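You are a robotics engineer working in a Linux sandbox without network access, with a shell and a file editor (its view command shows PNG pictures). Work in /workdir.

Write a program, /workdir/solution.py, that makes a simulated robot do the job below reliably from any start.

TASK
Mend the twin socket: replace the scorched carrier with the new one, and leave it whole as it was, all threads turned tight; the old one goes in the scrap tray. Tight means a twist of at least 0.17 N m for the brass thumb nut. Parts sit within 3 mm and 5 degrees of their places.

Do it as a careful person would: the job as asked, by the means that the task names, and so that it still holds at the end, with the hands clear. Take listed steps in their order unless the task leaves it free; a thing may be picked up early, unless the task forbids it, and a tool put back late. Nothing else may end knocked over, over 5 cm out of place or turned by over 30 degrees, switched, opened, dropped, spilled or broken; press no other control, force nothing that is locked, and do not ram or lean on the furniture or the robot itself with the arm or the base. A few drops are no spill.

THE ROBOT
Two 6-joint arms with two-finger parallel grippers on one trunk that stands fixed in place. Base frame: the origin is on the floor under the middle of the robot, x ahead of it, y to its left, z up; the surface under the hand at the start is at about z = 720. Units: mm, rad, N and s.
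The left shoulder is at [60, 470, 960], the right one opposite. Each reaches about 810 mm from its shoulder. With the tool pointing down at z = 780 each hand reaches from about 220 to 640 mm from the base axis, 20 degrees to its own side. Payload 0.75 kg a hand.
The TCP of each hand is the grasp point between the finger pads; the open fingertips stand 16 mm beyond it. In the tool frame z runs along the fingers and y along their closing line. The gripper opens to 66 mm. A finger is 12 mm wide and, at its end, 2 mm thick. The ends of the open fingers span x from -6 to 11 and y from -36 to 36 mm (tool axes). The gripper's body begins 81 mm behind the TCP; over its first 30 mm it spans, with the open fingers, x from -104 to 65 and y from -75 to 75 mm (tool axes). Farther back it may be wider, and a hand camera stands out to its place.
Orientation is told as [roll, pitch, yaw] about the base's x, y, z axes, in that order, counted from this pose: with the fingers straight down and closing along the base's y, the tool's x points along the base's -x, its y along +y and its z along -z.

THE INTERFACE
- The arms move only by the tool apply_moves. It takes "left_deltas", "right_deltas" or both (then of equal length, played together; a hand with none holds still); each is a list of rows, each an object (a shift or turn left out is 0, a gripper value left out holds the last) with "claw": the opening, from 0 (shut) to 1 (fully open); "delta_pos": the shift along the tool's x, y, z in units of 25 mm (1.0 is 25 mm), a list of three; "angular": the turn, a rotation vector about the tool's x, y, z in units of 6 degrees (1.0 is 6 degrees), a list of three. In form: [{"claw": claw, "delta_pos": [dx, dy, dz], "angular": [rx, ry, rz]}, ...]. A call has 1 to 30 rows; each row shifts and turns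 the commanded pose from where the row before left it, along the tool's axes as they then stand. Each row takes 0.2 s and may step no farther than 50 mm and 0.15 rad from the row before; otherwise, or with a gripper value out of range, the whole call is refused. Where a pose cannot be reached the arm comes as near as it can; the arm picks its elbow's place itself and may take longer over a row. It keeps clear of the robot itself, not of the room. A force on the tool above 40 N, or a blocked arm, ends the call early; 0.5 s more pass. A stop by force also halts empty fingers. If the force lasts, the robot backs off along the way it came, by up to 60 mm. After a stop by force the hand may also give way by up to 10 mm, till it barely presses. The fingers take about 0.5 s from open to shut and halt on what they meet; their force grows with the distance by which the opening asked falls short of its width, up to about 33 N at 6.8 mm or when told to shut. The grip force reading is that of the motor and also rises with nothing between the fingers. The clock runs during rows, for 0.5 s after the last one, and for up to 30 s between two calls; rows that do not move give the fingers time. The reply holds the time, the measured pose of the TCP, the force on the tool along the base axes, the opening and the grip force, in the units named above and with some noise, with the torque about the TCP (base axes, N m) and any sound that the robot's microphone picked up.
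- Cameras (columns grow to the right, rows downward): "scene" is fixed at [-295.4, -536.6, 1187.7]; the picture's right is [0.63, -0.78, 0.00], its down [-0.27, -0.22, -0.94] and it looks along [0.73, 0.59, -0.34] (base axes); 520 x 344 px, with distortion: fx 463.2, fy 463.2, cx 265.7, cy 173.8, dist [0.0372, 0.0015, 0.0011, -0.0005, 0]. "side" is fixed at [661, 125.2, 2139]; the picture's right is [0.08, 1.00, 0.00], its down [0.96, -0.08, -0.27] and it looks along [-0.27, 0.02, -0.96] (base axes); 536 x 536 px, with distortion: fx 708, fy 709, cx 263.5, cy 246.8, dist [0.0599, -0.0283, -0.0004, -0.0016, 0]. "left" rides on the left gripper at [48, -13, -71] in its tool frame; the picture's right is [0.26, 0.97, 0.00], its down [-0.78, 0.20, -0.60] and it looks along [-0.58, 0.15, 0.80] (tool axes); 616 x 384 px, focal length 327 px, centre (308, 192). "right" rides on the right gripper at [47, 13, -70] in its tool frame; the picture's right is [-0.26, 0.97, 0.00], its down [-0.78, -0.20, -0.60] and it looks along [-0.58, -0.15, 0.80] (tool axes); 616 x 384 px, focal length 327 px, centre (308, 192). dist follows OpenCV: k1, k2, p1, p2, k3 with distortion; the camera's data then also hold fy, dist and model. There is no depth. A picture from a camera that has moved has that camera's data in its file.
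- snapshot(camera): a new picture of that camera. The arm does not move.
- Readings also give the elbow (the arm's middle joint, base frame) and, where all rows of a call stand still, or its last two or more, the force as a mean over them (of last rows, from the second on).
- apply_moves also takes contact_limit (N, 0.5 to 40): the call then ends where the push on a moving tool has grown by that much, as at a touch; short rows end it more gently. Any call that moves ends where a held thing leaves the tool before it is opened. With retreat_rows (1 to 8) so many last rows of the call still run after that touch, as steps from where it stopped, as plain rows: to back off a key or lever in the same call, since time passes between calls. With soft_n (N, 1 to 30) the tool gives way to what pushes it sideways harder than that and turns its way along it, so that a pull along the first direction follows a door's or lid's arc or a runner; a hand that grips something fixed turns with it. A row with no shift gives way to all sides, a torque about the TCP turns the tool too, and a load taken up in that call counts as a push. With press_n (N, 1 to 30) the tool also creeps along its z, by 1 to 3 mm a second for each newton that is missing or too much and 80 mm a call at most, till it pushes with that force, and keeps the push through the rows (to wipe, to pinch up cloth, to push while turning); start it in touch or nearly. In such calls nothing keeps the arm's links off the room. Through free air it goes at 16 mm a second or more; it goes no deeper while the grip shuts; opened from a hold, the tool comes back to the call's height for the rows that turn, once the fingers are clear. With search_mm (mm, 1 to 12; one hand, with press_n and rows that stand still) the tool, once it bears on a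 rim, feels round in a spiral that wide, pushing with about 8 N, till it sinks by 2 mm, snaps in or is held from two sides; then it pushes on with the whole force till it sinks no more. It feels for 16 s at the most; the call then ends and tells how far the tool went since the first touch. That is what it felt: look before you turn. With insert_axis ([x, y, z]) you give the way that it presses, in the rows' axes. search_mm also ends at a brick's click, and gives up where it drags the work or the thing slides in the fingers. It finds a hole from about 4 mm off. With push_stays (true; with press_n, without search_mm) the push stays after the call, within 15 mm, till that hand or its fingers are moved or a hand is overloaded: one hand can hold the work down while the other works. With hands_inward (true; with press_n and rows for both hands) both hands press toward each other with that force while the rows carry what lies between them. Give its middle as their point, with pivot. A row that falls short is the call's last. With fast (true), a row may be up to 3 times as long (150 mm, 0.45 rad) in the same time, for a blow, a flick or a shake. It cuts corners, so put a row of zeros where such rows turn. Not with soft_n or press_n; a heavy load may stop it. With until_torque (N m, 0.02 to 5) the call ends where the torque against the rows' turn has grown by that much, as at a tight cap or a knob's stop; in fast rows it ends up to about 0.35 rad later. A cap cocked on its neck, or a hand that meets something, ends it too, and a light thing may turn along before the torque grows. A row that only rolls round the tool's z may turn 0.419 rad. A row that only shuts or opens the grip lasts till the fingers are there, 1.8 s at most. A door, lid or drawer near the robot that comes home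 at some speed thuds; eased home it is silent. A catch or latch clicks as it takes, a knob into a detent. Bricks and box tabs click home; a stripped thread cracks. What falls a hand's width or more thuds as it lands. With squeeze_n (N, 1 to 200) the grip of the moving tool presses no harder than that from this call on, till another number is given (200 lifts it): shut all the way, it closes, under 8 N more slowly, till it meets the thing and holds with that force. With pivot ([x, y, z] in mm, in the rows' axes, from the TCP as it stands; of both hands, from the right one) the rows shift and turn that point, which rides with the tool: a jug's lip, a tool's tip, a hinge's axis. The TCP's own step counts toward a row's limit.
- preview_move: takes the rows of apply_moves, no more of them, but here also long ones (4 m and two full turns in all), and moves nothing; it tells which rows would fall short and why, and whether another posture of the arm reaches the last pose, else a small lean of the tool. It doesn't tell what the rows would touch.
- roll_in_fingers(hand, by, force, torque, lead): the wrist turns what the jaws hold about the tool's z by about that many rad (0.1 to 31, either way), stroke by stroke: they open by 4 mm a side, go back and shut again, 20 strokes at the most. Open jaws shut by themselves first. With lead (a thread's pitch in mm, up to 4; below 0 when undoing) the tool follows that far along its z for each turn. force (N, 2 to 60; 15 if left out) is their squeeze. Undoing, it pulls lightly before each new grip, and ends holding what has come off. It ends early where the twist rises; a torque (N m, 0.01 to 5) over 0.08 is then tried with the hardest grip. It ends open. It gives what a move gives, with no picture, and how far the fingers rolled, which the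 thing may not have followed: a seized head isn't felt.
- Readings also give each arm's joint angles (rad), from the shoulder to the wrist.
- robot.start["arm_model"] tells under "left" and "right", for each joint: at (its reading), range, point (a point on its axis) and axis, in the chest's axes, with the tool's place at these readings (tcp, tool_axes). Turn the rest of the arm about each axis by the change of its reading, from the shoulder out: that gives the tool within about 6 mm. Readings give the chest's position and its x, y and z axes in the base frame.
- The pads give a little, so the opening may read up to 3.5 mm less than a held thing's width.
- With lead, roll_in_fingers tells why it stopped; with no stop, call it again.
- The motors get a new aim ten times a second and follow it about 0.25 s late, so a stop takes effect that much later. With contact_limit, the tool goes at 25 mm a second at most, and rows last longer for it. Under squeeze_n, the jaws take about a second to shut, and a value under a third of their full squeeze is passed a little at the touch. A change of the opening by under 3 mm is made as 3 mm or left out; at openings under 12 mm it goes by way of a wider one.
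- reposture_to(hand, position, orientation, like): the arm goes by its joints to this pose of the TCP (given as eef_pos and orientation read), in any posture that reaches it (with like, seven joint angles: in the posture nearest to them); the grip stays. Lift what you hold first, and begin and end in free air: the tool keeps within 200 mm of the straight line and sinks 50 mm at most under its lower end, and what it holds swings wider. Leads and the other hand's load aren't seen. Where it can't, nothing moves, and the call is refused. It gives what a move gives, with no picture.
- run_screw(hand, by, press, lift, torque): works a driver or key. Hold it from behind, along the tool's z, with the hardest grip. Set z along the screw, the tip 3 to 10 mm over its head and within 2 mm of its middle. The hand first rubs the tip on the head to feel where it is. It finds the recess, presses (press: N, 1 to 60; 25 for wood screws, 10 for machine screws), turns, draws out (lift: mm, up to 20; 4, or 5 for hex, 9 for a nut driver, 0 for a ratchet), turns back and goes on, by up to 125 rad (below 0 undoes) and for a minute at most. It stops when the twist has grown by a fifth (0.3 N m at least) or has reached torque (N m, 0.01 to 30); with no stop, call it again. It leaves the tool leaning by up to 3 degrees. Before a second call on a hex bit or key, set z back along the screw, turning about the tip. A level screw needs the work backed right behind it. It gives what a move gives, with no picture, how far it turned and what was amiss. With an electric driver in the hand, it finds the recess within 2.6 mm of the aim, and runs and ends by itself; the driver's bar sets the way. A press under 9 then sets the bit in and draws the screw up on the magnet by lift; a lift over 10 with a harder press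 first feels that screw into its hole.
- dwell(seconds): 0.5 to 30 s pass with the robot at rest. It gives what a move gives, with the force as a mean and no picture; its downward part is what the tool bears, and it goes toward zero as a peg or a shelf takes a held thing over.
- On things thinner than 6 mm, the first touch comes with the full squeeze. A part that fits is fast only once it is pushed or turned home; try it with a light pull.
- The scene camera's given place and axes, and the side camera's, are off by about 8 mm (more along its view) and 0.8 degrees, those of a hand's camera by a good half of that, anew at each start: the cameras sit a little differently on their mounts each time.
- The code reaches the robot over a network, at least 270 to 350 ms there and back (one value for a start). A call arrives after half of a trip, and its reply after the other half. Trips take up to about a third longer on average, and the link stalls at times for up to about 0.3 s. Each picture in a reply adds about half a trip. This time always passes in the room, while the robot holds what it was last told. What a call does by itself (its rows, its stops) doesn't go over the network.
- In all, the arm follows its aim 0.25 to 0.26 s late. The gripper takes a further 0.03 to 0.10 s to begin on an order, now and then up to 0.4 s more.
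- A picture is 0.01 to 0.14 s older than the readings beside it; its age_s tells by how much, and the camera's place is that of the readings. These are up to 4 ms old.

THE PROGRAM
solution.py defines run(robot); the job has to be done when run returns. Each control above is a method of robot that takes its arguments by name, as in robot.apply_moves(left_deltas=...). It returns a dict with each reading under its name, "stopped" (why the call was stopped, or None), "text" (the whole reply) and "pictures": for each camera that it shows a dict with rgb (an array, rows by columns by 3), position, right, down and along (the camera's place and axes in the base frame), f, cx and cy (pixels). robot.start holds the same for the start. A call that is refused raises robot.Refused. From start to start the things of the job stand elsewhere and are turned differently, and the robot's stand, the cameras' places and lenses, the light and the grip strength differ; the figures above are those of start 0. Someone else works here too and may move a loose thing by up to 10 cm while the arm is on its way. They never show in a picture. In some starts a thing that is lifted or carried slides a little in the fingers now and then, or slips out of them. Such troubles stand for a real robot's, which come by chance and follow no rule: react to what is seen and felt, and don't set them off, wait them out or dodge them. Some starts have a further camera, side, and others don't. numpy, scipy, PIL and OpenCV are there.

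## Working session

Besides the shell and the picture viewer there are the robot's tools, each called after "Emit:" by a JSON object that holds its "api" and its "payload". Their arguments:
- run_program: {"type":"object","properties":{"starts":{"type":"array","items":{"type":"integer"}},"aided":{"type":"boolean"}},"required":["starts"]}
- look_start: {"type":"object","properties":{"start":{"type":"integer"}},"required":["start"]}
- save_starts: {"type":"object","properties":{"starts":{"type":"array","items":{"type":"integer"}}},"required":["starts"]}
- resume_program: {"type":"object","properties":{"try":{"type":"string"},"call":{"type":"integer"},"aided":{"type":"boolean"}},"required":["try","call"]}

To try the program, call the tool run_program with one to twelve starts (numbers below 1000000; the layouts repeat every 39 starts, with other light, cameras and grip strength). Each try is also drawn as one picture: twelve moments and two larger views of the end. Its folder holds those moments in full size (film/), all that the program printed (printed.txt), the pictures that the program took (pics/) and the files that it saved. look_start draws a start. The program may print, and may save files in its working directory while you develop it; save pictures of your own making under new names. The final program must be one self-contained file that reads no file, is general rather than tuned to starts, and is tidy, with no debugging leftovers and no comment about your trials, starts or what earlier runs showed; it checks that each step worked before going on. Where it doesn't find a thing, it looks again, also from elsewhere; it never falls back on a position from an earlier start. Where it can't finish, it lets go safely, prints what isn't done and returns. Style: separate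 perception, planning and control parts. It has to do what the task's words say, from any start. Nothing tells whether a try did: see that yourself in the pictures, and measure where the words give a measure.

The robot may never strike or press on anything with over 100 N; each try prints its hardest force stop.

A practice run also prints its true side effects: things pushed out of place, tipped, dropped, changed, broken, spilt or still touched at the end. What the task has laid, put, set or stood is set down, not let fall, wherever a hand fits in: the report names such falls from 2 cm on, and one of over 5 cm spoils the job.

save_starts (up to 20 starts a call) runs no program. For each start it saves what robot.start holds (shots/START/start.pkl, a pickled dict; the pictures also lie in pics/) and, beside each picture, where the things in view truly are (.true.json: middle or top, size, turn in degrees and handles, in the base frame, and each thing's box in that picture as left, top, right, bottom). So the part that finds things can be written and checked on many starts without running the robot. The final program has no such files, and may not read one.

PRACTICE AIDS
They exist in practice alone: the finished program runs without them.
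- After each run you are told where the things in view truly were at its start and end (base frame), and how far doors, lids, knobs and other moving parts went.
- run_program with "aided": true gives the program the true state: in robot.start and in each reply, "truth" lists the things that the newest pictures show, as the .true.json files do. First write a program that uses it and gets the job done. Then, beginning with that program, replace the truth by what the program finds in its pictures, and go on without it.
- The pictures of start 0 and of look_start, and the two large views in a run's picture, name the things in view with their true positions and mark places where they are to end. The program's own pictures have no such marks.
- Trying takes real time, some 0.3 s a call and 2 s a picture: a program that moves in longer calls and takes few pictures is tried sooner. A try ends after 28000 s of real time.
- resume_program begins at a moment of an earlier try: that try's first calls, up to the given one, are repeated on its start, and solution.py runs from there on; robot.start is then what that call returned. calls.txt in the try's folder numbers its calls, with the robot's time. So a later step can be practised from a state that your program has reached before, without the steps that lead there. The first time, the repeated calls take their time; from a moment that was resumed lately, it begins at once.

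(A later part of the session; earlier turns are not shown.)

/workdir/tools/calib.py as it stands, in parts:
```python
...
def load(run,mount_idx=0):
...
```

```bash
cd /workdir && cat src/p2_scene.py
```

```text
# ======================================================================================
# Perception: the parts, and where they are
# ======================================================================================

CORNERS = list(itertools.product((-1, 1), (-1, 1)))
STUD_X, STUD_HEIGHT = 60., 54.
SLOT_Y, SLOT_FLOOR = 9.5, 8.
GUIDE_HEIGHT = 6.
TRAY_FLOOR = 4.

# Kinds of surface in the table map; STRANGE is whatever does not look like bare table.
REDDISH, WHITISH, STRANGE = range(3)


class Part:
    """A thing of the job, with its origin at the middle of its underside and x along its length.

    local is its pose in its parent, which is another part, an arm, or None for the table.
    marks tell how it shows in the table map: kind of surface, outer size, inner size and weight.
    """
    marks = ()
    tilt = .15
    shows_on_parent = True

    def __init__(self, name, parent=None, position=(0, 0, 0)):
        self.name, self.parent = name, parent
        self.local = None if parent is None else pose(position)

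    @property
    def T(self):
        return self.local if self.parent is None else self.parent.T @ self.local

    @property
    def root(self):
        return self.parent.root if isinstance(self.parent, Part) else self

    def footprint(self, T):
        return apply(T, np.c_[CORNERS, np.zeros(4)] * self.size / 2)[:, :2]


def outlined(kind, length, width):
    return [(kind, (length, width), (0, 0), 1.), (kind, (length + 36, width + 36), (length + 14, width + 14), -.8)]


class Block(Part):
    size = (200., 100., 20.)
    marks = [(REDDISH, (200, 100), (165, 70), 1.), (WHITISH, (150, 56), (0, 0), .5), (REDDISH, (236, 136), (214, 114), -1.)]
    shapes = ([Box(size=size, rounding=4.5, channel=RED, step=5.)]
              + [Ring((side * 88.3, 0, 20), radius=2.8, channel=DARK, sunk=True) for side in (-1, 1)]
              + [Box((x * 29.6, y * 23.1, 20), size=(19.5, 2.6, GUIDE_HEIGHT), rounding=.8, channel=WHITE) for x, y in CORNERS]
              + [Box((side * 38, 0, 20), size=(2.6, 31, GUIDE_HEIGHT), rounding=.8, channel=WHITE) for side in (-1, 1)]
              + [Cylinder((side * STUD_X, 0, 20), radius=3., height=STUD_HEIGHT) for side in (-1, 1)])


class Cover(Part):
    size = (152., 58., 40.)
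    marks = outlined(WHITISH, 152, 58)
    shapes = ([Box(size=(152.2, 58.3, 40), rounding=6., channel=WHITE, step=4.)]
              + [Ring((x * 23, y * SLOT_Y, 30.8), radius=2.6, channel=DARK, sunk=True, step=1.5) for x, y in CORNERS])


class Nut(Part):
    size = (24., 24., 12.)
    marks = outlined(STRANGE, 20, 20)
    shapes = [Cylinder(radius=11.75, height=11.7, channel=BRASS, step=2.)]


class Bar(Part):
    size = (58., 8., 20.)
    marks = outlined(STRANGE, 58, 12)
    shapes = ([Box(size=size, rounding=1.5, channel=BRASS, step=2.)]
              + [Ring((side * 22.8, 0, 20), radius=2.3, channel=DARK, sunk=True, step=1.5) for side in (-1, 1)]
              + [Ring((0, 0, 20.3), radius=-2.6, channel=BRASS, sunk=True, step=1.5)])


class NewCarrier(Part):
    size = (72., 42., 17.)
    marks = outlined(WHITISH, 72, 42)
    tilt = 7.
    shapes = ([Box(size=size, rounding=.4, channel=WHITE, step=2.5)]
              + [Line(a=(-30, s * SLOT_Y + y * 4.8, 17), b=(30, s * SLOT_Y + y * 4.8, 17), out=-y * Y,
                      channel=LIGHT, sunk=True, step=2.5) for s, y in CORNERS]
              + [Line(a=(x * 30, s * SLOT_Y - 4, 17), b=(x * 30, s * SLOT_Y + 4, 17), out=-x * X,
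                      channel=LIGHT, sunk=True, step=1.5) for s, x in CORNERS])


class OldCarrier(Part):
    size = NewCarrier.size
    marks = outlined(STRANGE, 72, 42)
    shows_on_parent = False
    shapes = [Box(size=size, rounding=.4, channel=BRASS, step=2.5)]


class Tray(Part):
    size = (140., 110., 28.)
    marks = outlined(REDDISH, 134, 104) + [(WHITISH, (134, 104), (0, 0), -1.)]
    shapes = [Box(size=size, rounding=2., channel=RED, step=6., solid=False)]


class Eye:
    """A hand camera: how it sits on the tool, and how far the tool's true pose is from its reading."""

    def __init__(self, picture, tool_read, width):
        view = View(picture)
        self.stated_mount = inverse(view.stated) @ tool_read
        self.mount = self.fit_mount(view, width)
        self.local = np.eye(4)
        self.last_read = tool_read

    def fit_mount(self, view, width):
        """The tool's pose in the camera, from the outline of the fingers."""
        lines = []
        for side in (-1, 1):
            for a, b, out, step in (((8.18, 3.26, 14), (13.93, 14.97, -14), (1, 1, 0), 1.),
                                    ((6, -.13, 17.08), (-2, .02, 16.42), (0, -.3, 1), .6),
                                    ((-3.1, .21, 14), (-12.96, 2.87, -14), (-1, -1, 0), 1.)):
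                a, b, out = np.array([a + Y * width / 2, b + Y * width / 2, out]) * [1, side, 1]
                lines.append(Line(a=a, b=b, out=out, channel=DARK, step=step))
        fit = locate(view, moved(lines, self.stated_mount), np.eye(4), spread(4.5, 4.5, .25, .25), swell=.3)
        return fit.T @ self.stated_mount if fit.good else self.stated_mount

    def true(self, read):
        return pose(read[:3, 3] + self.local[:3, 3], self.local[:3, :3] @ read[:3, :3])

    def as_read(self, T):
        return pose(T[:3, 3] - self.local[:3, 3], self.local[:3, :3].T @ T[:3, :3])

    def view(self, picture, width):
        view = View(picture)
        view.mask_fingers(self.mount, width)
        view.eye, view.tool_read = self, view.stated @ self.stated_mount
        return view


class TableMap:
    """What some views show of a level plane, as a grid over x and y."""
    CELL = 3.
    POINTS = np.stack(np.meshgrid(np.arange(120, 700, CELL), np.arange(-480, 680, CELL), indexing='ij'), -1)

    def __init__(self, views, height):
        points = np.dstack([self.POINTS, np.full(self.POINTS.shape[:2], height)])
        total, weights = 0, 1e-12
        for view in views:
            local = apply(inverse(view.camera), points)
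            uv = view.project(local).astype(np.float32)
            steepness = (view.camera[2, 3] - height) / norm(local)
            weight = view.sees(uv) * (local[..., 2] > 0) * (steepness > .5) * steepness ** 16
            colours = cv2.remap(cv2.GaussianBlur(view.rgb, (0, 0), 1.), uv[..., 0], uv[..., 1], cv2.INTER_LINEAR)
            total = total + self.surfaces(colours, colours[weight > 0]) * weight[..., None]
            weights = weights + weight
        self.kinds = (total / weights[..., None]).astype(np.float32)
        self.seen = weights > 1e-9

    @staticmethod
    def surfaces(colours, seen):
        grey = seen[(np.ptp(seen, axis=1) < .25 * seen.max(1)) & (seen.max(1) > 35)]
        r, g, b = np.moveaxis((colours + 6) / (np.median(grey, axis=0) + 6 if len(grey) else 110), -1, 0)
        warm, yellow, least = (r - g) / (r + g), (g - b) / (g + b), np.minimum(np.minimum(r, g), b)
        reddish = np.clip((warm - .08) / .08, 0, 1) * np.clip((.4 - yellow) / .1, 0, 1)
        whitish = np.clip((least - 1.2) / .3, 0, 1)
        strange = np.maximum(np.clip((np.hypot(warm, yellow) - .05) / .05, 0, 1), np.clip((least - 1.4) / .3, 0, 1))
        return np.dstack([reddish, whitish, strange])

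    @classmethod
    def covered(cls, part, T, margin):
        """The cells under a part at the pose T."""
        local = (cls.POINTS - T[:2, 3]) @ T[:2, :2]
        return (np.abs(local) < np.array(part.size[:2]) / 2 + margin).all(-1)

    @classmethod
    def stamp(cls, size, yaw, radius):
        """A rectangle turned by yaw, as a square patch of cells."""
        steps = np.arange(-int(radius / cls.CELL) - 1, int(radius / cls.CELL) + 2) * cls.CELL
        local = np.stack(np.meshgrid(steps, steps, indexing='ij'), -1) @ turn(UP * yaw)[:2, :2]
        return np.clip((np.array(size) / 2 - np.abs(local)).min(-1) / cls.CELL + .5, 0, 1) * (size[0] > 0)

    def candidates(self, part, others):
        """The places and yaws at which the map looks most like the part, best first."""
        kinds = self.kinds.copy()
        for other in others:
            kinds[self.covered(other, other.T, 8)] = 0
        yaws, scores = np.radians(np.arange(0, 180, 6)), []
        for yaw in yaws:
            score = 0
            for kind, outer, inner, weight in part.marks:
                ring = self.stamp(outer, yaw, norm(outer) / 2) - self.stamp(inner, yaw, norm(outer) / 2)
                score = score + cv2.filter2D(kinds[..., kind], -1, ring * weight / ring.sum(), borderType=cv2.BORDER_CONSTANT)
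            scores.append(score)
        best, found = np.max(scores, axis=0), []
        while len(found) < 4 and best.max() > .15:
            cell = np.unravel_index(best.argmax(), best.shape)
            found.append((self.POINTS[cell], yaws[np.argmax(scores, axis=0)[cell]]))
            best[norm(self.POINTS - self.POINTS[cell]) < max(20, part.size[1] / 2)] = 0
        return found


class Scene:
    """The parts and the two eyes. One Kalman filter holds the eyes' errors and the poses on the table."""

    def __init__(self, eyes):
        top = Block.size[2]
        self.block, self.tray, self.new = Block('socket'), Tray('scrap tray'), NewCarrier('new carrier')
        self.old = OldCarrier('scorched carrier', self.block, UP * top)
        self.cover = Cover('cover', self.block, UP * top)
        self.bars = [Bar('contact bar', self.old, (0, side * SLOT_Y, SLOT_FLOOR)) for side in (-1, 1)]
        self.nuts = [Nut('thumb nut', self.block, (side * STUD_X, 0, top + Cover.size[2])) for side in (-1, 1)]
        self.parts = [self.block, self.tray, self.new, self.old, self.cover] + self.bars + self.nuts
        self.bodies = list(eyes) + self.parts
        self.doubt = np.zeros((6 * len(self.bodies),) * 2)
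        for eye in eyes:
            self.loosen(eye, spread(3, 4, 2.5, 3.5))

    def slot(self, body):
        index = 6 * self.bodies.index(body)
        return slice(index, index + 6)

    def loosen(self, body, doubt):
        self.doubt[self.slot(body), self.slot(body)] += doubt

    def lay(self, part, T, doubt):
        """Notes that a part lies on the table at T."""
        part.parent, part.local = None, T
        self.doubt[self.slot(part)], self.doubt[:, self.slot(part)] = 0, 0
        self.loosen(part, doubt)

    def known(self):
        return [part for part in self.parts if part.root.local is not None]

    def family(self, part):
        """A part and all that rides on it."""
        return [part] + [member for child in self.parts if child.parent is part for member in self.family(child)]

    def model(self, part):
        shapes = list(part.shapes)
        for child in self.parts:
            if child.parent is part:
                own = moved(self.model(child), child.local)
                for shape in own[:0 if child.shows_on_parent else len(child.shapes)]:
                    shape.channel = None
                shapes += own
        return shapes

    def blockers(self, view, part):
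        """The shapes of all other parts, in the camera's frame."""
        family, camera = self.family(part), inverse(view.camera)
        return [shape for other in self.known() if other not in family
                for shape in moved([shape for shape in other.shapes if shape.solid], camera @ other.T)]

    def account_for_travel(self, view):
        """An eye's error changes with the arm's posture."""
        way = gap(view.eye.last_read, view.tool_read)
        far, turned = min(norm(way[:3]), 300), min(norm(way[3:]), 2)
        view.eye.last_read = view.tool_read
        shift, tilt = .1 + .008 * far + .4 * turned, .04 + .0015 * far + .2 * turned
        self.loosen(view.eye, spread(shift, shift, tilt, tilt))

    def sensitivity(self, view, part):
        """How the part's pose in the camera, in the part's axes, follows from the filter's state."""
        H, R = np.zeros((6, len(self.doubt))), np.kron(np.eye(2), part.T[:3, :3].T)
        lever = np.eye(6)
        lever[:3, 3:] = np.cross(part.T[:3, 3] - view.eye.true(view.tool_read)[:3, 3], np.eye(3))
        H[:, self.slot(part)], H[:, self.slot(view.eye)] = R, -R @ lever
        return H

    def absorb(self, view, part, fit):
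        H = self.sensitivity(view, part)
        expected = H @ self.doubt @ H.T + spread(.1, .15, .08, .08)
        gain = self.doubt @ H.T @ np.linalg.inv(np.eye(6) + fit.info @ expected)
        step = gain @ (fit.info @ offset(inverse(view.camera) @ part.T, fit.T) + fit.pull)
        self.doubt -= gain @ fit.info @ H @ self.doubt
        self.doubt = (self.doubt + self.doubt.T) / 2
        for body in self.bodies:
            if body.local is not None and getattr(body, 'parent', None) is None:
                body.local = stepped(body.local, step[self.slot(body)])

    def track(self, view, part):
        """Fits a part on the table, with all that rides on it, where it is expected; tells whether it is there."""
        self.account_for_travel(view)
        H = self.sensitivity(view, part)
        doubt = 2 * H @ self.doubt @ H.T + spread(.5, .5, .25, .25)
        fit = locate(view, self.model(part), inverse(view.camera) @ part.T, doubt, self.blockers(view, part))
        if fit.good:
            self.absorb(view, part, fit)
        return fit.good

    def measure(self, view, part, doubt):
        """Fits a part that rides on another or in a hand; tells whether it is there."""
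        fit = locate(view, self.model(part), inverse(view.camera) @ part.T, doubt, self.blockers(view, part))
        if fit.good:
            part.local = inverse(part.parent.T) @ view.camera @ fit.T
        return fit.good

    def search(self, views, part):
        """Looks for a part anywhere on the table that the views show; tells whether it was found."""
        others = [other for other in self.known() if other.root is not part and other.parent is None]
        model, best = self.model(part), None
        for eye in {view.eye: None for view in views}:
            own = [view for view in views if view.eye is eye]
            for place, yaw in TableMap(own, TABLE + .8 * part.size[2]).candidates(part, others):
                if part.local is not None and np.cos(yaw - yaw_of(part.T)) < 0:
                    yaw += np.pi
                T = level(np.r_[place, TABLE], yaw)
                view = max(own, key=lambda view: len(Outline(view, model, inverse(view.camera) @ T).points))
                fit = locate(view, model, inverse(view.camera) @ T, spread(7, 6, max(3, part.tilt), 5), self.blockers(view, part))
                if fit.good and fit.share > .55 and (best is None or fit.score > best[0].score):
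                    best = fit, view
        if best is None:
            return False
        fit, view = best
        T = view.camera @ fit.T
        self.lay(part, level(np.r_[T[:2, 3], TABLE + part.tilt / 2], yaw_of(T)), spread(100, .2 + part.tilt / 2, part.tilt, 30))
        self.account_for_travel(view)
        self.absorb(view, part, fit)
        return True
```

```bash
cd /workdir && cat dev/kin.py dev/ctl.py
```

```text
import numpy as np
from scipy.spatial.transform import Rotation as Rot
R0=np.diag([-1.,1,-1])
def T_(R=np.eye(3),p=(0,0,0)):
    T=np.eye(4);T[:3,:3]=R;T[:3,3]=p;return T
def inv(T): return T_(T[:3,:3].T,-T[:3,:3].T@T[:3,3])
def rv(v): return Rot.from_rotvec(v).as_matrix()
def logR(R): return Rot.from_matrix(R).as_rotvec()
def pose(r,h):
    return T_(Rot.from_euler('xyz',r[h+'_orientation']).as_matrix()@R0,r[h+'_eef_pos'])
def euler(T): return Rot.from_matrix(T[:3,:3]@R0).as_euler('xyz')
def ortho(R):
    u,_,v=np.linalg.svd(R);return u@v
J6=[0,1,3,4,5,6]
class Kin:
    def __init__(s,start,h):
        m=start['arm_model'][h]
        C=np.array(start['chest axes']).T;c=np.array(start['chest position'])
        s.at=np.array(m['at'])[J6];s.range=np.array(m['range'])[J6]
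        s.pt=np.array(m['point'])[J6]+c;s.ax=np.array(m['axis'])[J6];s.ax/=np.linalg.norm(s.ax,axis=1)[:,None]
        s.T0=T_(ortho(np.array(m['tool_axes']).T),np.array(m['tcp'])+c)
    def fk(s,q,jac=False):
        T=np.eye(4);P=[];A=[]
        for k in range(6):
            P.append(T[:3,:3]@s.pt[k]+T[:3,3]);A.append(T[:3,:3]@s.ax[k])
            R=rv(s.ax[k]*(q[k]-s.at[k]));T=T@T_(R,s.pt[k]-R@s.pt[k])
        T=T@s.T0
        if not jac: return T
        A=np.array(A);P=np.array(P)
        return T,np.vstack([np.cross(A,T[:3,3]-P).T,A.T])
    def ik(s,T,q):
        q=np.array(q,float);W=np.array([1,1,1,200,200,200.])
        for _ in range(50):
            F,J=s.fk(q,True)
            e=np.r_[T[:3,3]-F[:3,3],logR(T[:3,:3]@F[:3,:3].T)]*W
            if np.abs(e).max()<1e-3:break
            J=J*W[:,None]
            d=np.linalg.solve(J.T@J+np.eye(6)*1,J.T@e)
            q+=d/max(1,np.abs(d).max()/.3)
        return q
from models import *
import pickle
np.set_printoptions(precision=2,suppress=True,linewidth=200)
Z = np.array([0, 0, 1.])
def down(p, yaw): return T_(rv([0, 0, yaw]) @ R0, p)
def shifted(T, d): return T_(T[:3, :3], T[:3, 3] + d)
def between(A, B, f): return T_(rv(logR(B[:3, :3] @ A[:3, :3].T) * f) @ A[:3, :3], A[:3, 3] + (B[:3, 3] - A[:3, 3]) * f)
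def gap(A, B): return np.r_[B[:3, 3] - A[:3, 3], logR(B[:3, :3] @ A[:3, :3].T)]
SHOTS = []
class Link:
    def __init__(s, robot):
        s.robot = robot; s.r = robot.start; s.n = 0
    def __getstate__(s): return {'n': s.n}
    def call(s, name, **k):
        r = getattr(s.robot, name)(**k); s.n += 1
        if 'time_s' in r: s.r = r
        with open('log.pkl', 'ab') as f: pickle.dump((s.n, name, k, {a: b for a, b in r.items() if a != 'pictures'}), f)
        return r

class Arm:
    def __init__(s, link, h, start=None):
        s.link, s.h = link, h
        start = start or link.r
        s.K = Kin(start, h)
        s.cmd = s.read
        s.mid = np.array([0, -.015, -.005, 0, 0, 0]); s.half = np.array([.004, .014, .008, .004, .005, .004])
        s.P = np.array([np.diag([m, w]) ** 2 for m, w in zip([.002, .01, .006, .002, .003, .002], [.002, .006, .004, .002, .002, .002])])
        s.dR, s.dp = np.eye(3), np.zeros(3)
        V = View(start['pictures'][h])
        s.given = inv(V.pose) @ pose(start, h)
        s.mount = fit_mount(V, start, h).T
        s.verbose = False
    @property
    def r(s): return s.link.r
    @property
    def read(s): return pose(s.r, s.h)
    @property
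    def width(s): return s.r[s.h + '_gripper_width']
    @property
    def force(s): return np.array(s.r.get(s.h + '_mean force', s.r[s.h + '_ft_force']))
    @property
    def q(s): return s.K.ik(s.read, np.array(s.r[s.h + '_joint angles'])[J6])
    def true(s, T=None):
        T = s.read if T is None else T
        return T_(s.dR @ T[:3, :3], T[:3, 3] + s.dp)
    def as_read(s, T): return T_(s.dR.T @ T[:3, :3], T[:3, 3] - s.dp)
    def sync(s, T=None):
        q = s.q
        s.cmd = s.K.fk(q + s.mid) if T is None else T
        s.link.call('reposture_to', hand=s.h, position=list(s.cmd[:3, 3]), orientation=list(euler(s.cmd)), like=s.r[s.h + '_joint angles'])
    def send(s, Ts, claw=None, **k):
        rows, last = [], s.cmd
        for N in Ts:
            d = inv(last) @ N; last = N
            rows.append({'delta_pos': list(d[:3, 3] / 25), 'angular': list(logR(d[:3, :3]) / np.radians(6))} if np.abs(d - np.eye(4)).max() > 1e-7 else {})
        if claw is not None: rows[0]['claw'] = claw / 66
        for i in range(0, len(rows), 30):
            r = s.link.call('apply_moves', **{s.h + '_deltas': rows[i:i + 30]}, **k)
            if r['stopped']:
                print('STOP', r['stopped']); last = s.read; break
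        s.cmd = last
        return r
    def learn(s, q0, qc, way, travel):
        q = s.q
        for j in range(6):
            s.P[j, 0, 0] += (s.half[j] * (.12 + travel / 300)) ** 2
            s.P[j, 1, 1] += (s.half[j] * .04) ** 2
            lag = qc[j] - q[j]
            if way[j] and ((q[j] - q0[j]) * way[j] > .003 or (lag - s.mid[j]) * way[j] > s.half[j]):
                H = np.array([1, way[j]])
                G = s.P[j] @ H / (H @ s.P[j] @ H + .0022 ** 2)
                e = lag - s.mid[j] - way[j] * s.half[j]
                s.mid[j] += G[0] * e; s.half[j] = np.clip(s.half[j] + G[1] * e, .002, .04)
                s.P[j] -= np.outer(G, H @ s.P[j])
    def follow(s, qs, hold=1, learn=True, ease=0., still=.0015, **k):
        q0 = s.q
        lag = s.K.ik(s.cmd, q0) - q0
        lag = np.clip(lag, s.mid - .6 * s.half, s.mid + .6 * s.half)
        way = np.zeros(6); ref = q0.copy(); Ts = []
        for q in qs:
            new = np.abs(q - ref) > still
            way[new] = np.sign(q - ref)[new]; ref[new] = q[new]
            lag = np.where(way != 0, s.mid + way * s.half, lag)
            Ts.append(s.K.fk(q + lag))
        qc = qs[-1] + lag
        Ts += Ts[-1:] * hold
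        if ease: Ts.append(s.K.fk(qc - way * s.half * ease))
        r = s.send(Ts, **k)
        if learn and not r['stopped']: s.learn(q0, qc, way, np.linalg.norm(s.read[:3, 3] - s.K.fk(q0)[:3, 3]))
        return r
    def line(s, T, step=20, **k):
        A, T = s.read, s.as_read(T)
        g = gap(A, T)
        n = int(max(1, np.ceil(np.linalg.norm(g[:3]) / step), np.ceil(np.linalg.norm(g[3:]) / .09)))
        qs, q = [], s.q
        for f in np.r_[np.arange(1, n) / n, ([1 - .3 / n] if n > 1 else []), 1]:
            q = s.K.ik(between(A, T, f), q); qs.append(q)
        return s.follow(qs, **k)
    def settle(s, T, xy=.5, z=1.5, ang=.012, tries=8, **k):
        W = 1 / np.array([xy, xy, z, ang, ang, ang])
        for i in range(tries):
            e = gap(s.read, s.as_read(T))
            if s.verbose: print('   settle', i, e[:3], e[3:] * 1e3)
            if np.hypot(*e[:2]) < xy and abs(e[2]) < z and np.abs(e[3:]).max() < ang: return i
            q = s.q
            J = s.K.fk(q, True)[1] * W[:, None]
            best = None
            for m in range(1, 64):
                use = np.array([m >> j & 1 for j in range(6)], bool)
                dq = np.zeros(6); dq[use] = np.linalg.lstsq(J[:, use], e * W, rcond=None)[0]
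                cost = np.sum((J @ dq - e * W) ** 2) + np.sum((J[:, use] * .0016) ** 2) * .5
                if best is None or cost < best[0]: best = cost, dq
            s.follow([q + best[1] * min(.9, .03 / np.abs(best[1]).max())], hold=2, ease=.6, still=1e-6, **k)
        return tries
    def goto(s, T, **k):
        s.line(T); return s.settle(T, **k)
    def grip(s, w, **k):
        return s.link.call('apply_moves', **{s.h + '_deltas': [{'claw': w / 66}]}, **k)
    def look(s, tag=''):
        p = s.link.call('snapshot', camera=s.h)
        V = View(p['pictures'][s.h]); mask_fingers(V, s.mount, s.width)
        V.read = V.pose @ s.given
        V.cam = s.true(V.read) @ inv(s.mount)
        V.truth = p.get('truth')
        SHOTS.append(dict(tag=tag, pic=p['pictures'][s.h], r={k: v for k, v in s.r.items() if k != 'pictures'}, truth=p.get('truth'), h=s.h, tool=s.mount, cam=V.cam))
        pickle.dump(SHOTS, open('shots.pkl', 'wb'))
        return V
    def anchor(s, V, T_cam, T_world):
        V.cam = T_world @ inv(T_cam)
        true = V.cam @ s.mount
        s.dR, s.dp = true[:3, :3] @ V.read[:3, :3].T, true[:3, 3] - V.read[:3, 3]

    def roll(s, to, dz=0, step=.4, hold=0, **k):
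        a = to - s.K.ik(s.cmd, s.q)[5]; n = int(np.ceil(abs(a) / step))
        Ts = [s.cmd @ T_(rv([0, 0, -a * i / n]), (0, 0, -dz * i / n)) for i in range(1, n + 1)]
        return s.send(Ts + Ts[-1:] * hold, **k)
    def show(s, tag, *names):
        r = s.r; h = s.h
        print(tag, r['time_s'], r[h + '_eef_pos'], 'q7', r[h + '_joint angles'][6], 'F', r[h + '_ft_force'], 'Mz', r[h + '_moment'][2], 'w', s.width, r[h + '_gripper_force'], r['stopped'] or '',
              ' '.join(l for l in r['text'].split('\n') if 'sound' in l or 'heard' in l), *[' '.join('%d' % v for v in t['centre'] + [t['yaw'], t['tilt']]) + ' |' for n in names for t in things(r, n)])
def things(r, name): return [t for t in r.get('truth', []) if t['name'] == name and 'centre' in t]
def checkpoint(name, L, state):
    pickle.dump((L, state), open('ck_%s.pkl' % name, 'wb')); print('CHECKPOINT', name, 'call', L.n)
def restore(robot, path):
    L, state = pickle.load(open('/workdir/runs/' + path + '.pkl', 'rb')); L.robot = robot; L.r = robot.start
    return L, state
```

```bash
cd /workdir && cat solution.py; cat tools/cal2.py tools/mont.py tools/reach.py; ls runs/012_start7 runs/013_start7; cat runs/012_start7/printed.txt | head -80; ls runs/012_start7/*.py runs/012_start7/*/ | head -40
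```

```text
import sys; sys.path.insert(0,'/workdir/dev')
from ctl import *
def run(robot):
    L=Link(robot);arms={h:Arm(L,h) for h in('left','right')}
    order=sorted(arms,key=lambda h:abs(arms[h].read[1,3]))
    for h in order:
        A=arms[h];s=1 if h=='left' else -1
        A.sync();A.line(down([300,s*300,1040],0),step=35)
    for h in order:
        A=arms[h];s=1 if h=='left' else -1
        for x in (160,270,380,480):
            A.line(down([x,s*250+20,1060],0),step=35);A.look('%s %d'%(h,x))
        A.line(down([300,s*400,1000],0),step=35)
    print([(h,arms[h].mount[:3,3]) for h in arms])
import sys,pickle,glob
sys.path.insert(0,'/workdir/tools')
from mont import mont
exec(open('/workdir/src/p0_geometry.py').read());exec(open('/workdir/src/p1_tracker.py').read())
from scipy.spatial import cKDTree
np.set_printoptions(precision=2,suppress=True,linewidth=200)
def draw(view,fits,scale=1):
    im=cv2.resize(view.rgb.astype(np.uint8),None,fx=scale,fy=scale,interpolation=cv2.INTER_CUBIC)
    for f in fits:
        if f is None or not f.count: continue
        for uv,h in zip(view.project(apply(f.T,f.outline.points)),f.hit):
            x,y=((uv+.5)*scale).astype(int)
            im[max(y,0):y+1+(scale>1),max(x,0):x+1+(scale>1)]=(0,200,255) if h>.4 else (255,0,255)
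    return im
def calibrate(build,par,free,data,doubt,iters=4,psd=1.5,first=None):
    par=dict(par);p0=dict(par)
    for it in range(iters):
        for d in data:
            M=build(par,**d.get('kw',{}))
            if 'T' not in d: f=locate(d['V'],M,d['prior'],first if first is not None else doubt,d.get('blockers',()))
            else: f=Fit(d['V'],M,d['T'],d['T'],doubt,d.get('blockers',()),swell=d.get('swell',.3))
            d['T']=f.T;d['fit']=f
        if not free: break
        H=np.eye(len(free))/psd**2;g=-np.array([par[k]-p0[k] for k in free])/psd**2
        for d in data:
            V=d['V'];kw=d.get('kw',{});O=Outline(V,build(par,**kw),d['T'],d.get('blockers',()))
            if len(O.points)<10: continue
            at,cl=O.peaks(V,4);like=cl*np.exp(-.5*(at/(2.5 if it<iters-2 else 1.3))**2);j=like.argmax(1);w=like.max(1)*O.weight;a=at[np.arange(len(j)),j]
            def shift(p,T):
                Q=Outline(V,build(p,**kw),T,(),margin=-50);t=cKDTree(np.c_[Q.uv,Q.shape*1e3,Q.normal*20]);dist,i=t.query(np.c_[O.uv,O.shape*1e3,O.normal*20])
                return np.where(dist<15,((Q.uv[i]-O.uv)*Q.normal[i]).sum(1),0)
            J=[np.clip(shift({**par,k:par[k]+.05},d['T'])/.05,-8,8) for k in free]
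            e=np.r_[[.05]*3,[5e-4]*3]
            Jp=[((V.project(apply(nudged(d['T'],np.eye(6)[k]*e[k]),O.points))-O.uv)*O.normal).sum(1)/e[k] for k in range(6)]
            Jb=[np.array([0,1,0,-1,0,1.])[O.channel],(O.channel==BRASS)*1.]
            A=np.array(J+Jp+Jb).T;Hh=(A.T*w)@A/2;gg=A.T@(w*a)/2;n=len(free)
            Hh[n:n+6,n:n+6]+=np.linalg.inv(doubt);Hh[-2:,-2:]+=np.eye(2)/.3**2;K=Hh[:n,n:]@np.linalg.inv(Hh[n:,n:])
            H+=Hh[:n,:n]-K@Hh[n:,:n];g+=gg[:n]-K@gg[n:]
        for k,dx in zip(free,np.linalg.solve(H,g)):par[k]+=dx
    if free: print({k:(round(float(par[k]),2),round(float(s),2)) for k,s in zip(free,np.sqrt(np.diag(np.linalg.inv(H))))})
    print('share',np.array([d['fit'].share for d in data]))
    return par
def oldshots(run):
    S=pickle.load(open(sorted(glob.glob('/workdir/runs/%s*'%run))[-1]+'/shots.pkl','rb'))
    for s in S: s['V']=View(s['pic'])
    return S
def tpose(t,dz=0): return level(np.array(t['centre'])+[0,0,dz],np.radians(t['yaw']))
import sys
from PIL import Image, ImageDraw
def mont(files,out,cols=3,scale=1.0,labels=None):
    ims=[Image.open(f).convert('RGB') if isinstance(f,str) else Image.fromarray(f) for f in files]
    ims=[i.resize((int(i.width*scale),int(i.height*scale)),Image.LANCZOS) for i in ims]
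    w=max(i.width for i in ims);h=max(i.height for i in ims)
    rows=(len(ims)+cols-1)//cols
    M=Image.new('RGB',(w*cols,h*rows))
    for k,i in enumerate(ims):
        M.paste(i,((k%cols)*w,(k//cols)*h))
        lab=labels[k] if labels else (files[k][-28:] if isinstance(files[k],str) else str(k))
        ImageDraw.Draw(M).text(((k%cols)*w+3,(k//cols)*h+3),lab,fill=(255,255,0))
    M.save(out)
if __name__=='__main__':
    mont(sys.argv[4:],sys.argv[1],int(sys.argv[2]),float(sys.argv[3]))
import json,glob,numpy as np
for s in range(39):
    th={}
    for f in glob.glob(f'shots/{s}/pics/*.true.json'):
        for t in json.load(open(f))['things']:
            if 'centre' in t: th[(t['name'],tuple(t['centre']))]=t
    g=lambda n:[t for k,t in sorted(th.items(),key=lambda kv:-kv[0][1][1]) if k[0]==n]
    L=np.array([60,470]);R=np.array([60,-470])
    d=lambda t:'%3d/%3d'%(np.linalg.norm(t['centre'][:2]-L),np.linalg.norm(t['centre'][:2]-R))
    b=g('socket block')[0]
    lf=g('leaflet');ls=''
    if lf:
        l=lf[0];a=np.radians(l['yaw']);u=np.array([np.cos(a),np.sin(a)]);v=np.array([-u[1],u[0]])
        rel=lambda p:np.array([(np.array(p[:2])-l['centre'][:2])@u,(np.array(p[:2])-l['centre'][:2])@v])
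        dist=lambda p:np.linalg.norm(np.maximum(np.abs(rel(p))-[210,96],0))
        ls='leaf: nut %d carrier %d'%(dist(g('brass thumb nut')[0]['centre']),dist(g('new carrier')[0]['centre']))
    print(s,b['centre'][:2],'sock',d(b),'nuts',*[d(n) for n in g('brass thumb nut')],'new',d(g('new carrier')[0]),'tray',d(g('scrap tray')[0]),ls)
runs/012_start7:
calls.txt
ck_nuts.pkl
film
film.png
pics
printed.txt
shots.pkl
solution.py

runs/013_start7:
calls.txt
ck_cover.pkl
film
film.png
log.pkl
pics
printed.txt
shots.pkl
solution.py
h 21.030983712714033
lift 116.0 [365.3, 251.0, 821.4] q7 -2.149 F [-1.8, 1.1, -8.1] Mz 0.08 w 22.6 13.2   364 251 806 174 0 | 400 135 786 -73 0 |
down 127.0 [466.3, 289.8, 744.0] q7 -0.785 F [1.0, 0.5, 2.9] Mz -0.05 w 22.6 12.8   466 290 728 -97 2 | 400 135 786 -73 0 |
parked 130.4 [465.1, 290.4, 769.0] q7 -0.785 F [5.3, -2.8, -7.5] Mz -0.02 w 39.7 0.1   466 291 726 -97 0 | 400 135 786 -73 0 |
hover 0.87 [-0.69  2.05  0.59] [-1.47 -0.1  -3.78] tool in block [59.52  1.26 82.29]
low 0.75 [-0.64  1.99  0.12] [-1.75 -0.3  -4.02] tool in block [60.1  -0.12 57.12]
first 169.4 [401.2, 133.4, 798.9] q7 -1.689 F [6.1, -5.7, -1.5] Mz -0.1 w 23.8 32.8   466 291 726 -97 0 | 400 134 786 -57 0 |
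rolled 172.7 [400.5, 133.1, 799.4] q7 2.717 F [4.6, -2.7, -2.6] Mz -0.05 w 23.8 33.3   466 291 726 -97 0 | 400 134 787 -164 0 |
rolled 181.7 [400.4, 133.0, 800.5] q7 2.717 F [4.0, -5.0, 0.1] Mz 0.05 w 24.4 13.1   466 291 726 -97 0 | 399 134 788 104 0 |
rolled 190.8 [400.4, 133.1, 801.9] q7 2.723 F [7.1, -6.2, -1.3] Mz 0.01 w 24.1 12.4   466 291 726 -97 0 | 399 134 789 11 0 |
rolled 200.8 [399.9, 133.2, 803.2] q7 2.728 F [5.0, -5.4, -3.7] Mz -0.06 w 22.6 12.7   466 291 726 -97 0 | 398 136 789 -92 0 |
rolled 210.2 [400.0, 132.0, 804.6] q7 2.717 F [-2.0, 0.1, -4.9] Mz -0.05 w 22.6 13.2   466 291 726 -97 0 | 399 134 790 173 0 |
rolled 219.6 [400.0, 132.1, 806.2] q7 2.716 F [-6.3, 6.4, -3.8] Mz -0.04 w 22.6 12.7   466 291 726 -97 0 | 399 134 791 82 0 |
rolled 229.1 [400.5, 131.1, 807.2] q7 2.717 F [4.9, -5.8, -2.0] Mz -0.04 w 22.6 12.6   466 291 726 -97 0 | 399 134 792 -8 0 |
rolled 238.6 [400.1, 133.0, 808.7] q7 2.721 F [0.5, -2.1, -2.9] Mz -0.08 w 22.6 12.3   466 291 726 -97 0 | 399 134 792 -97 0 |
rolled 248.1 [400.3, 132.7, 809.9] q7 2.724 F [1.7, -2.2, -0.1] Mz 0.01 w 22.6 12.5   466 291 726 -97 0 | 399 134 793 172 2 |
h 24.423584547001838
lift 256.3 [400.4, 134.0, 826.2] q7 -1.983 F [-2.3, 2.0, -6.9] Mz -0.03 w 22.6 13.4   466 291 726 -97 0 | 399 134 808 173 0 |
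down 265.6 [465.2, 239.0, 746.4] q7 -0.648 F [-0.3, 0.6, 3.6] Mz 0.06 w 22.6 12.6   466 291 726 -97 0 | 465 239 729 -96 2 |
parked 269.0 [464.3, 239.6, 774.8] q7 -0.649 F [7.4, -3.9, -6.8] Mz -0.03 w 39.7 0.1   466 291 726 -97 0 | 464 240 726 -97 0 |
CHECKPOINT nuts call 138
cover hover 0.92 [-1.58  0.54  0.08] [-1.23 -0.05 -4.01] tool in block [ 1.19 -2.12 91.08]
cover hover 0.89 [-1.35  0.52  0.12] [-1.18 -0.17 -3.93] tool in block [-0.23  0.01 61.52]
cover low 0.84 [-1.07  0.78 -0.18] [-1.11  0.18 -3.84] tool in block [-0.33  0.24 35.62]
low 287.8 [382.2, 190.6, 775.8] q7 -0.469 F [2.6, -2.9, -2.9] Mz 0.0 w 65.5 0.1   381 192 760 -73 0 |
shut 290.2 [381.7, 190.5, 776.0] q7 -0.475 F [4.6, -2.1, 0.6] Mz 0.02 w 57.1 33.6   381 192 760 -73 0 |
lift 292.5 [381.6, 190.0, 790.2] q7 -0.473 F [-1.5, 1.4, -8.5] Mz 0.08 w 57.1 32.5   381 191 774 -73 0 | 381 191 757 -73 0 |
lift 294.8 [381.6, 190.2, 804.4] q7 -0.473 F [-1.7, 1.8, -9.5] Mz -0.02 w 57.1 33.0   380 191 788 -73 0 | 381 191 757 -73 0 |
lift 297.0 [381.3, 190.2, 818.7] q7 -0.473 F [-1.2, 1.4, -7.5] Mz 0.01 w 57.1 33.3   380 191 803 -73 0 | 381 191 757 -73 0 |
lift 299.3 [381.6, 189.9, 833.8] q7 -0.473 F [-1.2, 2.3, -9.1] Mz 0.0 w 57.1 32.8   380 191 818 -73 0 | 381 191 757 -73 0 |
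STOP stopped in row 4 (left hand): the force on the tool passed its limit at 40 N (the readings are from after the stop); the commanded pose is now the measured one
Traceback (most recent call last):
  File "solution.py", line 41, in run
    A.line(down([480,90,850],-1.27));A.goto(down([480,90,757],-1.27),xy=2);A.show('down','socket cover');A.grip(66);up(60);A.look('cover parked');up(40)
                                     ~~~~~~^^^^^^^^^^^^^^^^^^^^^^^^^^^^^^^
  File "/workdir/dev/ctl.py", line 115, in goto
    s.line(T); return s.settle(T, **k)
                      ~~~~~~~~^^^^^^^^
  File "/workdir/dev/ctl.py", line 112, in settle
    s.follow([q + best[1] * .9], hold=2, ease=.6, still=1e-6, **k)
    ~~~~~~~~^^^^^^^^^^^^^^^^^^^^^^^^^^^^^^^^^^^^^^^^^^^^^^^^^^^^^^
  File "/workdir/dev/ctl.py", line 87, in follow
    r = s.send(Ts, **k)
  File "/workdir/dev/ctl.py", line 57, in send
    r = s.link.call('apply_moves', **{s.h + '_deltas': rows[i:i + 30]}, **k)
  File "/workdir/dev/ctl.py", line 15, in call
    r = getattr(s.robot, name)(**k); s.n += 1
Refused: row 1 steps farther than a row can; nothing moved
runs/012_start7/solution.py

runs/012_start7/film/:
00_71s.png
01_84s.png
02_104s.png
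03_118s.png
04_133s.png
05_148s.png
06_177s.png
07_201s.png
08_224s.png
09_253s.png
10_297s.png
11_318s.png

runs/012_start7/pics/:
081_left.json
081_left.png
087_left.json
087_left.png
090_left.json
090_left.png
094_left.json
094_left.png
104_left.json
104_left.png
165_left.json
165_left.png
168_left.json
168_left.png
172_left.json
172_left.png
177_left.json
177_left.png
179_left.json
179_left.png
186_left.json
186_left.png
193_left.json
```

```bash
cd /workdir && cat runs/013_start7/printed.txt | head -60; python3 - <<'E'
import pickle
s=pickle.load(open('shots/7/start.pkl','rb'))
print(s.keys()); print(s['text'][:1500]); print(s['arm_model']['left'])
E
```

```text
over 297.7 [480.0, 89.1, 844.8] q7 -0.452 F [-19.6, 19.2, -1.6] Mz -0.04 w 57.1 33.0   479 90 830 -73 1 |
[ -1.49 -23.76  -2.37   2.48  -9.57  -2.13] [ 2.13 18.58  6.68  2.5   3.37  3.11]
near 299.8 [481.8, 88.7, 774.7] q7 -0.452 F [0.1, -0.9, 8.6] Mz -0.02 w 57.1 33.3   481 90 760 -73 0 |
[ -1.26 -17.34  -0.97   1.71 -12.62  -2.13] [ 2.07 18.69  6.99  2.47  3.8   3.11]
z767 301.0 [482.5, 87.3, 773.7] q7 -0.45 F [-7.4, 6.2, 11.9] Mz 0.06 w 57.1 32.7   482 89 759 -73 3 |
z764 302.3 [482.8, 86.9, 773.3] q7 -0.456 F [-16.3, 12.7, 12.4] Mz 0.07 w 57.1 32.6   482 88 758 -73 3 |
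z761 303.5 [484.3, 85.2, 771.0] q7 -0.452 F [12.8, -13.0, 12.9] Mz -0.03 w 57.1 32.9   484 87 756 -73 7 |
z758 304.8 [484.6, 85.0, 770.3] q7 -0.449 F [-15.4, 12.4, 11.3] Mz 0.11 w 57.1 33.0   484 87 755 -72 8 |
z755 306.0 [484.8, 84.5, 769.4] q7 -0.452 F [-12.1, 8.2, 14.7] Mz 0.12 w 57.1 33.0   484 86 754 -72 10 |
z752 307.3 [485.6, 84.1, 768.8] q7 -0.452 F [11.7, -10.1, 19.4] Mz 0.02 w 57.1 33.1   484 86 754 -72 11 |
z749 308.9 [485.6, 83.9, 768.8] q7 -0.452 F [-13.0, 10.4, 19.7] Mz 0.04 w 57.1 32.1   485 86 754 -72 11 |
CHECKPOINT cover call 164
[{'name': 'new carrier', 'centre': [344.0, 386.0, 734.0], 'size': [72.0, 42.0, 17.0], 'yaw': -21.0, 'tilt': 8, 'foot_top_z': [720.0, 748.0]}, {'name': 'contact bar', 'centre': [372.0, 190.0, 758.0], 'size': [58.0, 8.0, 20.0], 'yaw': -74.0, 'tilt': 0, 'foot_top_z': [748.0, 768.0]}, {'name': 'contact bar', 'centre': [391.0, 195.0, 758.0], 'size': [58.0, 8.0, 20.0], 'yaw': -74.0, 'tilt': 0, 'foot_top_z': [748.0, 768.0]}, {'name': 'scorched carrier', 'centre': [382.0, 192.0, 748.0], 'size': [72.0, 42.0, 17.0], 'yaw': -74.0, 'tilt': 0, 'foot_top_z': [740.0, 757.0]}]
dict_keys(['stopped', 'text', 'time_s', 'left_eef_pos', 'left_orientation', 'left_ft_force', 'left_moment', 'left_gripper_width', 'left_gripper_force', 'left_joint angles', 'left_elbow', 'right_eef_pos', 'right_orientation', 'right_ft_force', 'right_moment', 'right_gripper_width', 'right_gripper_force', 'right_joint angles', 'right_elbow', 'chest position', 'chest axes', 'pictures', 'arm_model'])
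time_s: 0.0
left_eef_pos: [388.0, 325.0, 976.0]
left_orientation: [0.003, 0.012, 0.0]
left_ft_force: [0.6, 0.0, 0.2]
left_moment: [0.01, -0.02, -0.01]
left_gripper_width: 66.1
left_gripper_force: 0.0
left_joint angles: [0.415, 0.042, 0.0, 1.803, 0.002, 1.309, 0.414]
left_elbow: [125.9, 441.1, 1257.0]
right_eef_pos: [351.7, -39.3, 987.9]
right_orientation: [-0.012, 0.008, 0.002]
right_ft_force: [0.3, 0.4, -0.6]
right_moment: [0.05, -0.01, 0.0]
right_gripper_width: 66.1
right_gripper_force: 0.1
right_joint angles: [0.976, 0.625, 0.0, 0.881, 0.002, 1.649, 0.972]
right_elbow: [185.1, -285.1, 1167.9]
chest position: [0.1, -0.1, 960.0]
chest axes: [[1.0, -0.0002, 0.0], [0.0002, 1.0, 0.0], [0.0, 0.0, 1.0]]
{'at': [0.41539, 0.04276, 0.00017, 1.80345, 0.00122, 1.30847, 0.41364], 'range': [[-3.05433, 3.05433], [-1.81514, 1.22173], [0.0, 0.0], [0.03491, 3.10669], [-3.05433, 3.05433], [-1.8326, 2.19911], [-3.05433, 3.05433]], 'point': [[60.0, 470.0, -48.1], [60.0, 470.0, 0.0], [60.0, 470.0, 0.0], [126.1, 440.8, 297.2], [302.3, 363.2, 242.8], [390.3, 324.3, 215.6], [389.0, 324.8, 110.9]], 'axis': [[0.0, 0.0, -1.0], [0.4035, 0.915, 0.0], [0.0, 0.0, 0.0], [0.4035, 0.915, 0.0], [-0.8805, 0.3883, 0.2718], [0.4033, 0.9151, -0.0011], [0.0124, -0.0042, 0.9999]], 'slides': [False, False, False, False, False, False, False], 'tcp': [387.9, 325.2, 15.9], 'tool_axes': [[-0.9999, 0.0006, 0.0116], [0.0007, 1.0, 0.0042], [-0.0116, 0.0042, -0.9999]]}
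```

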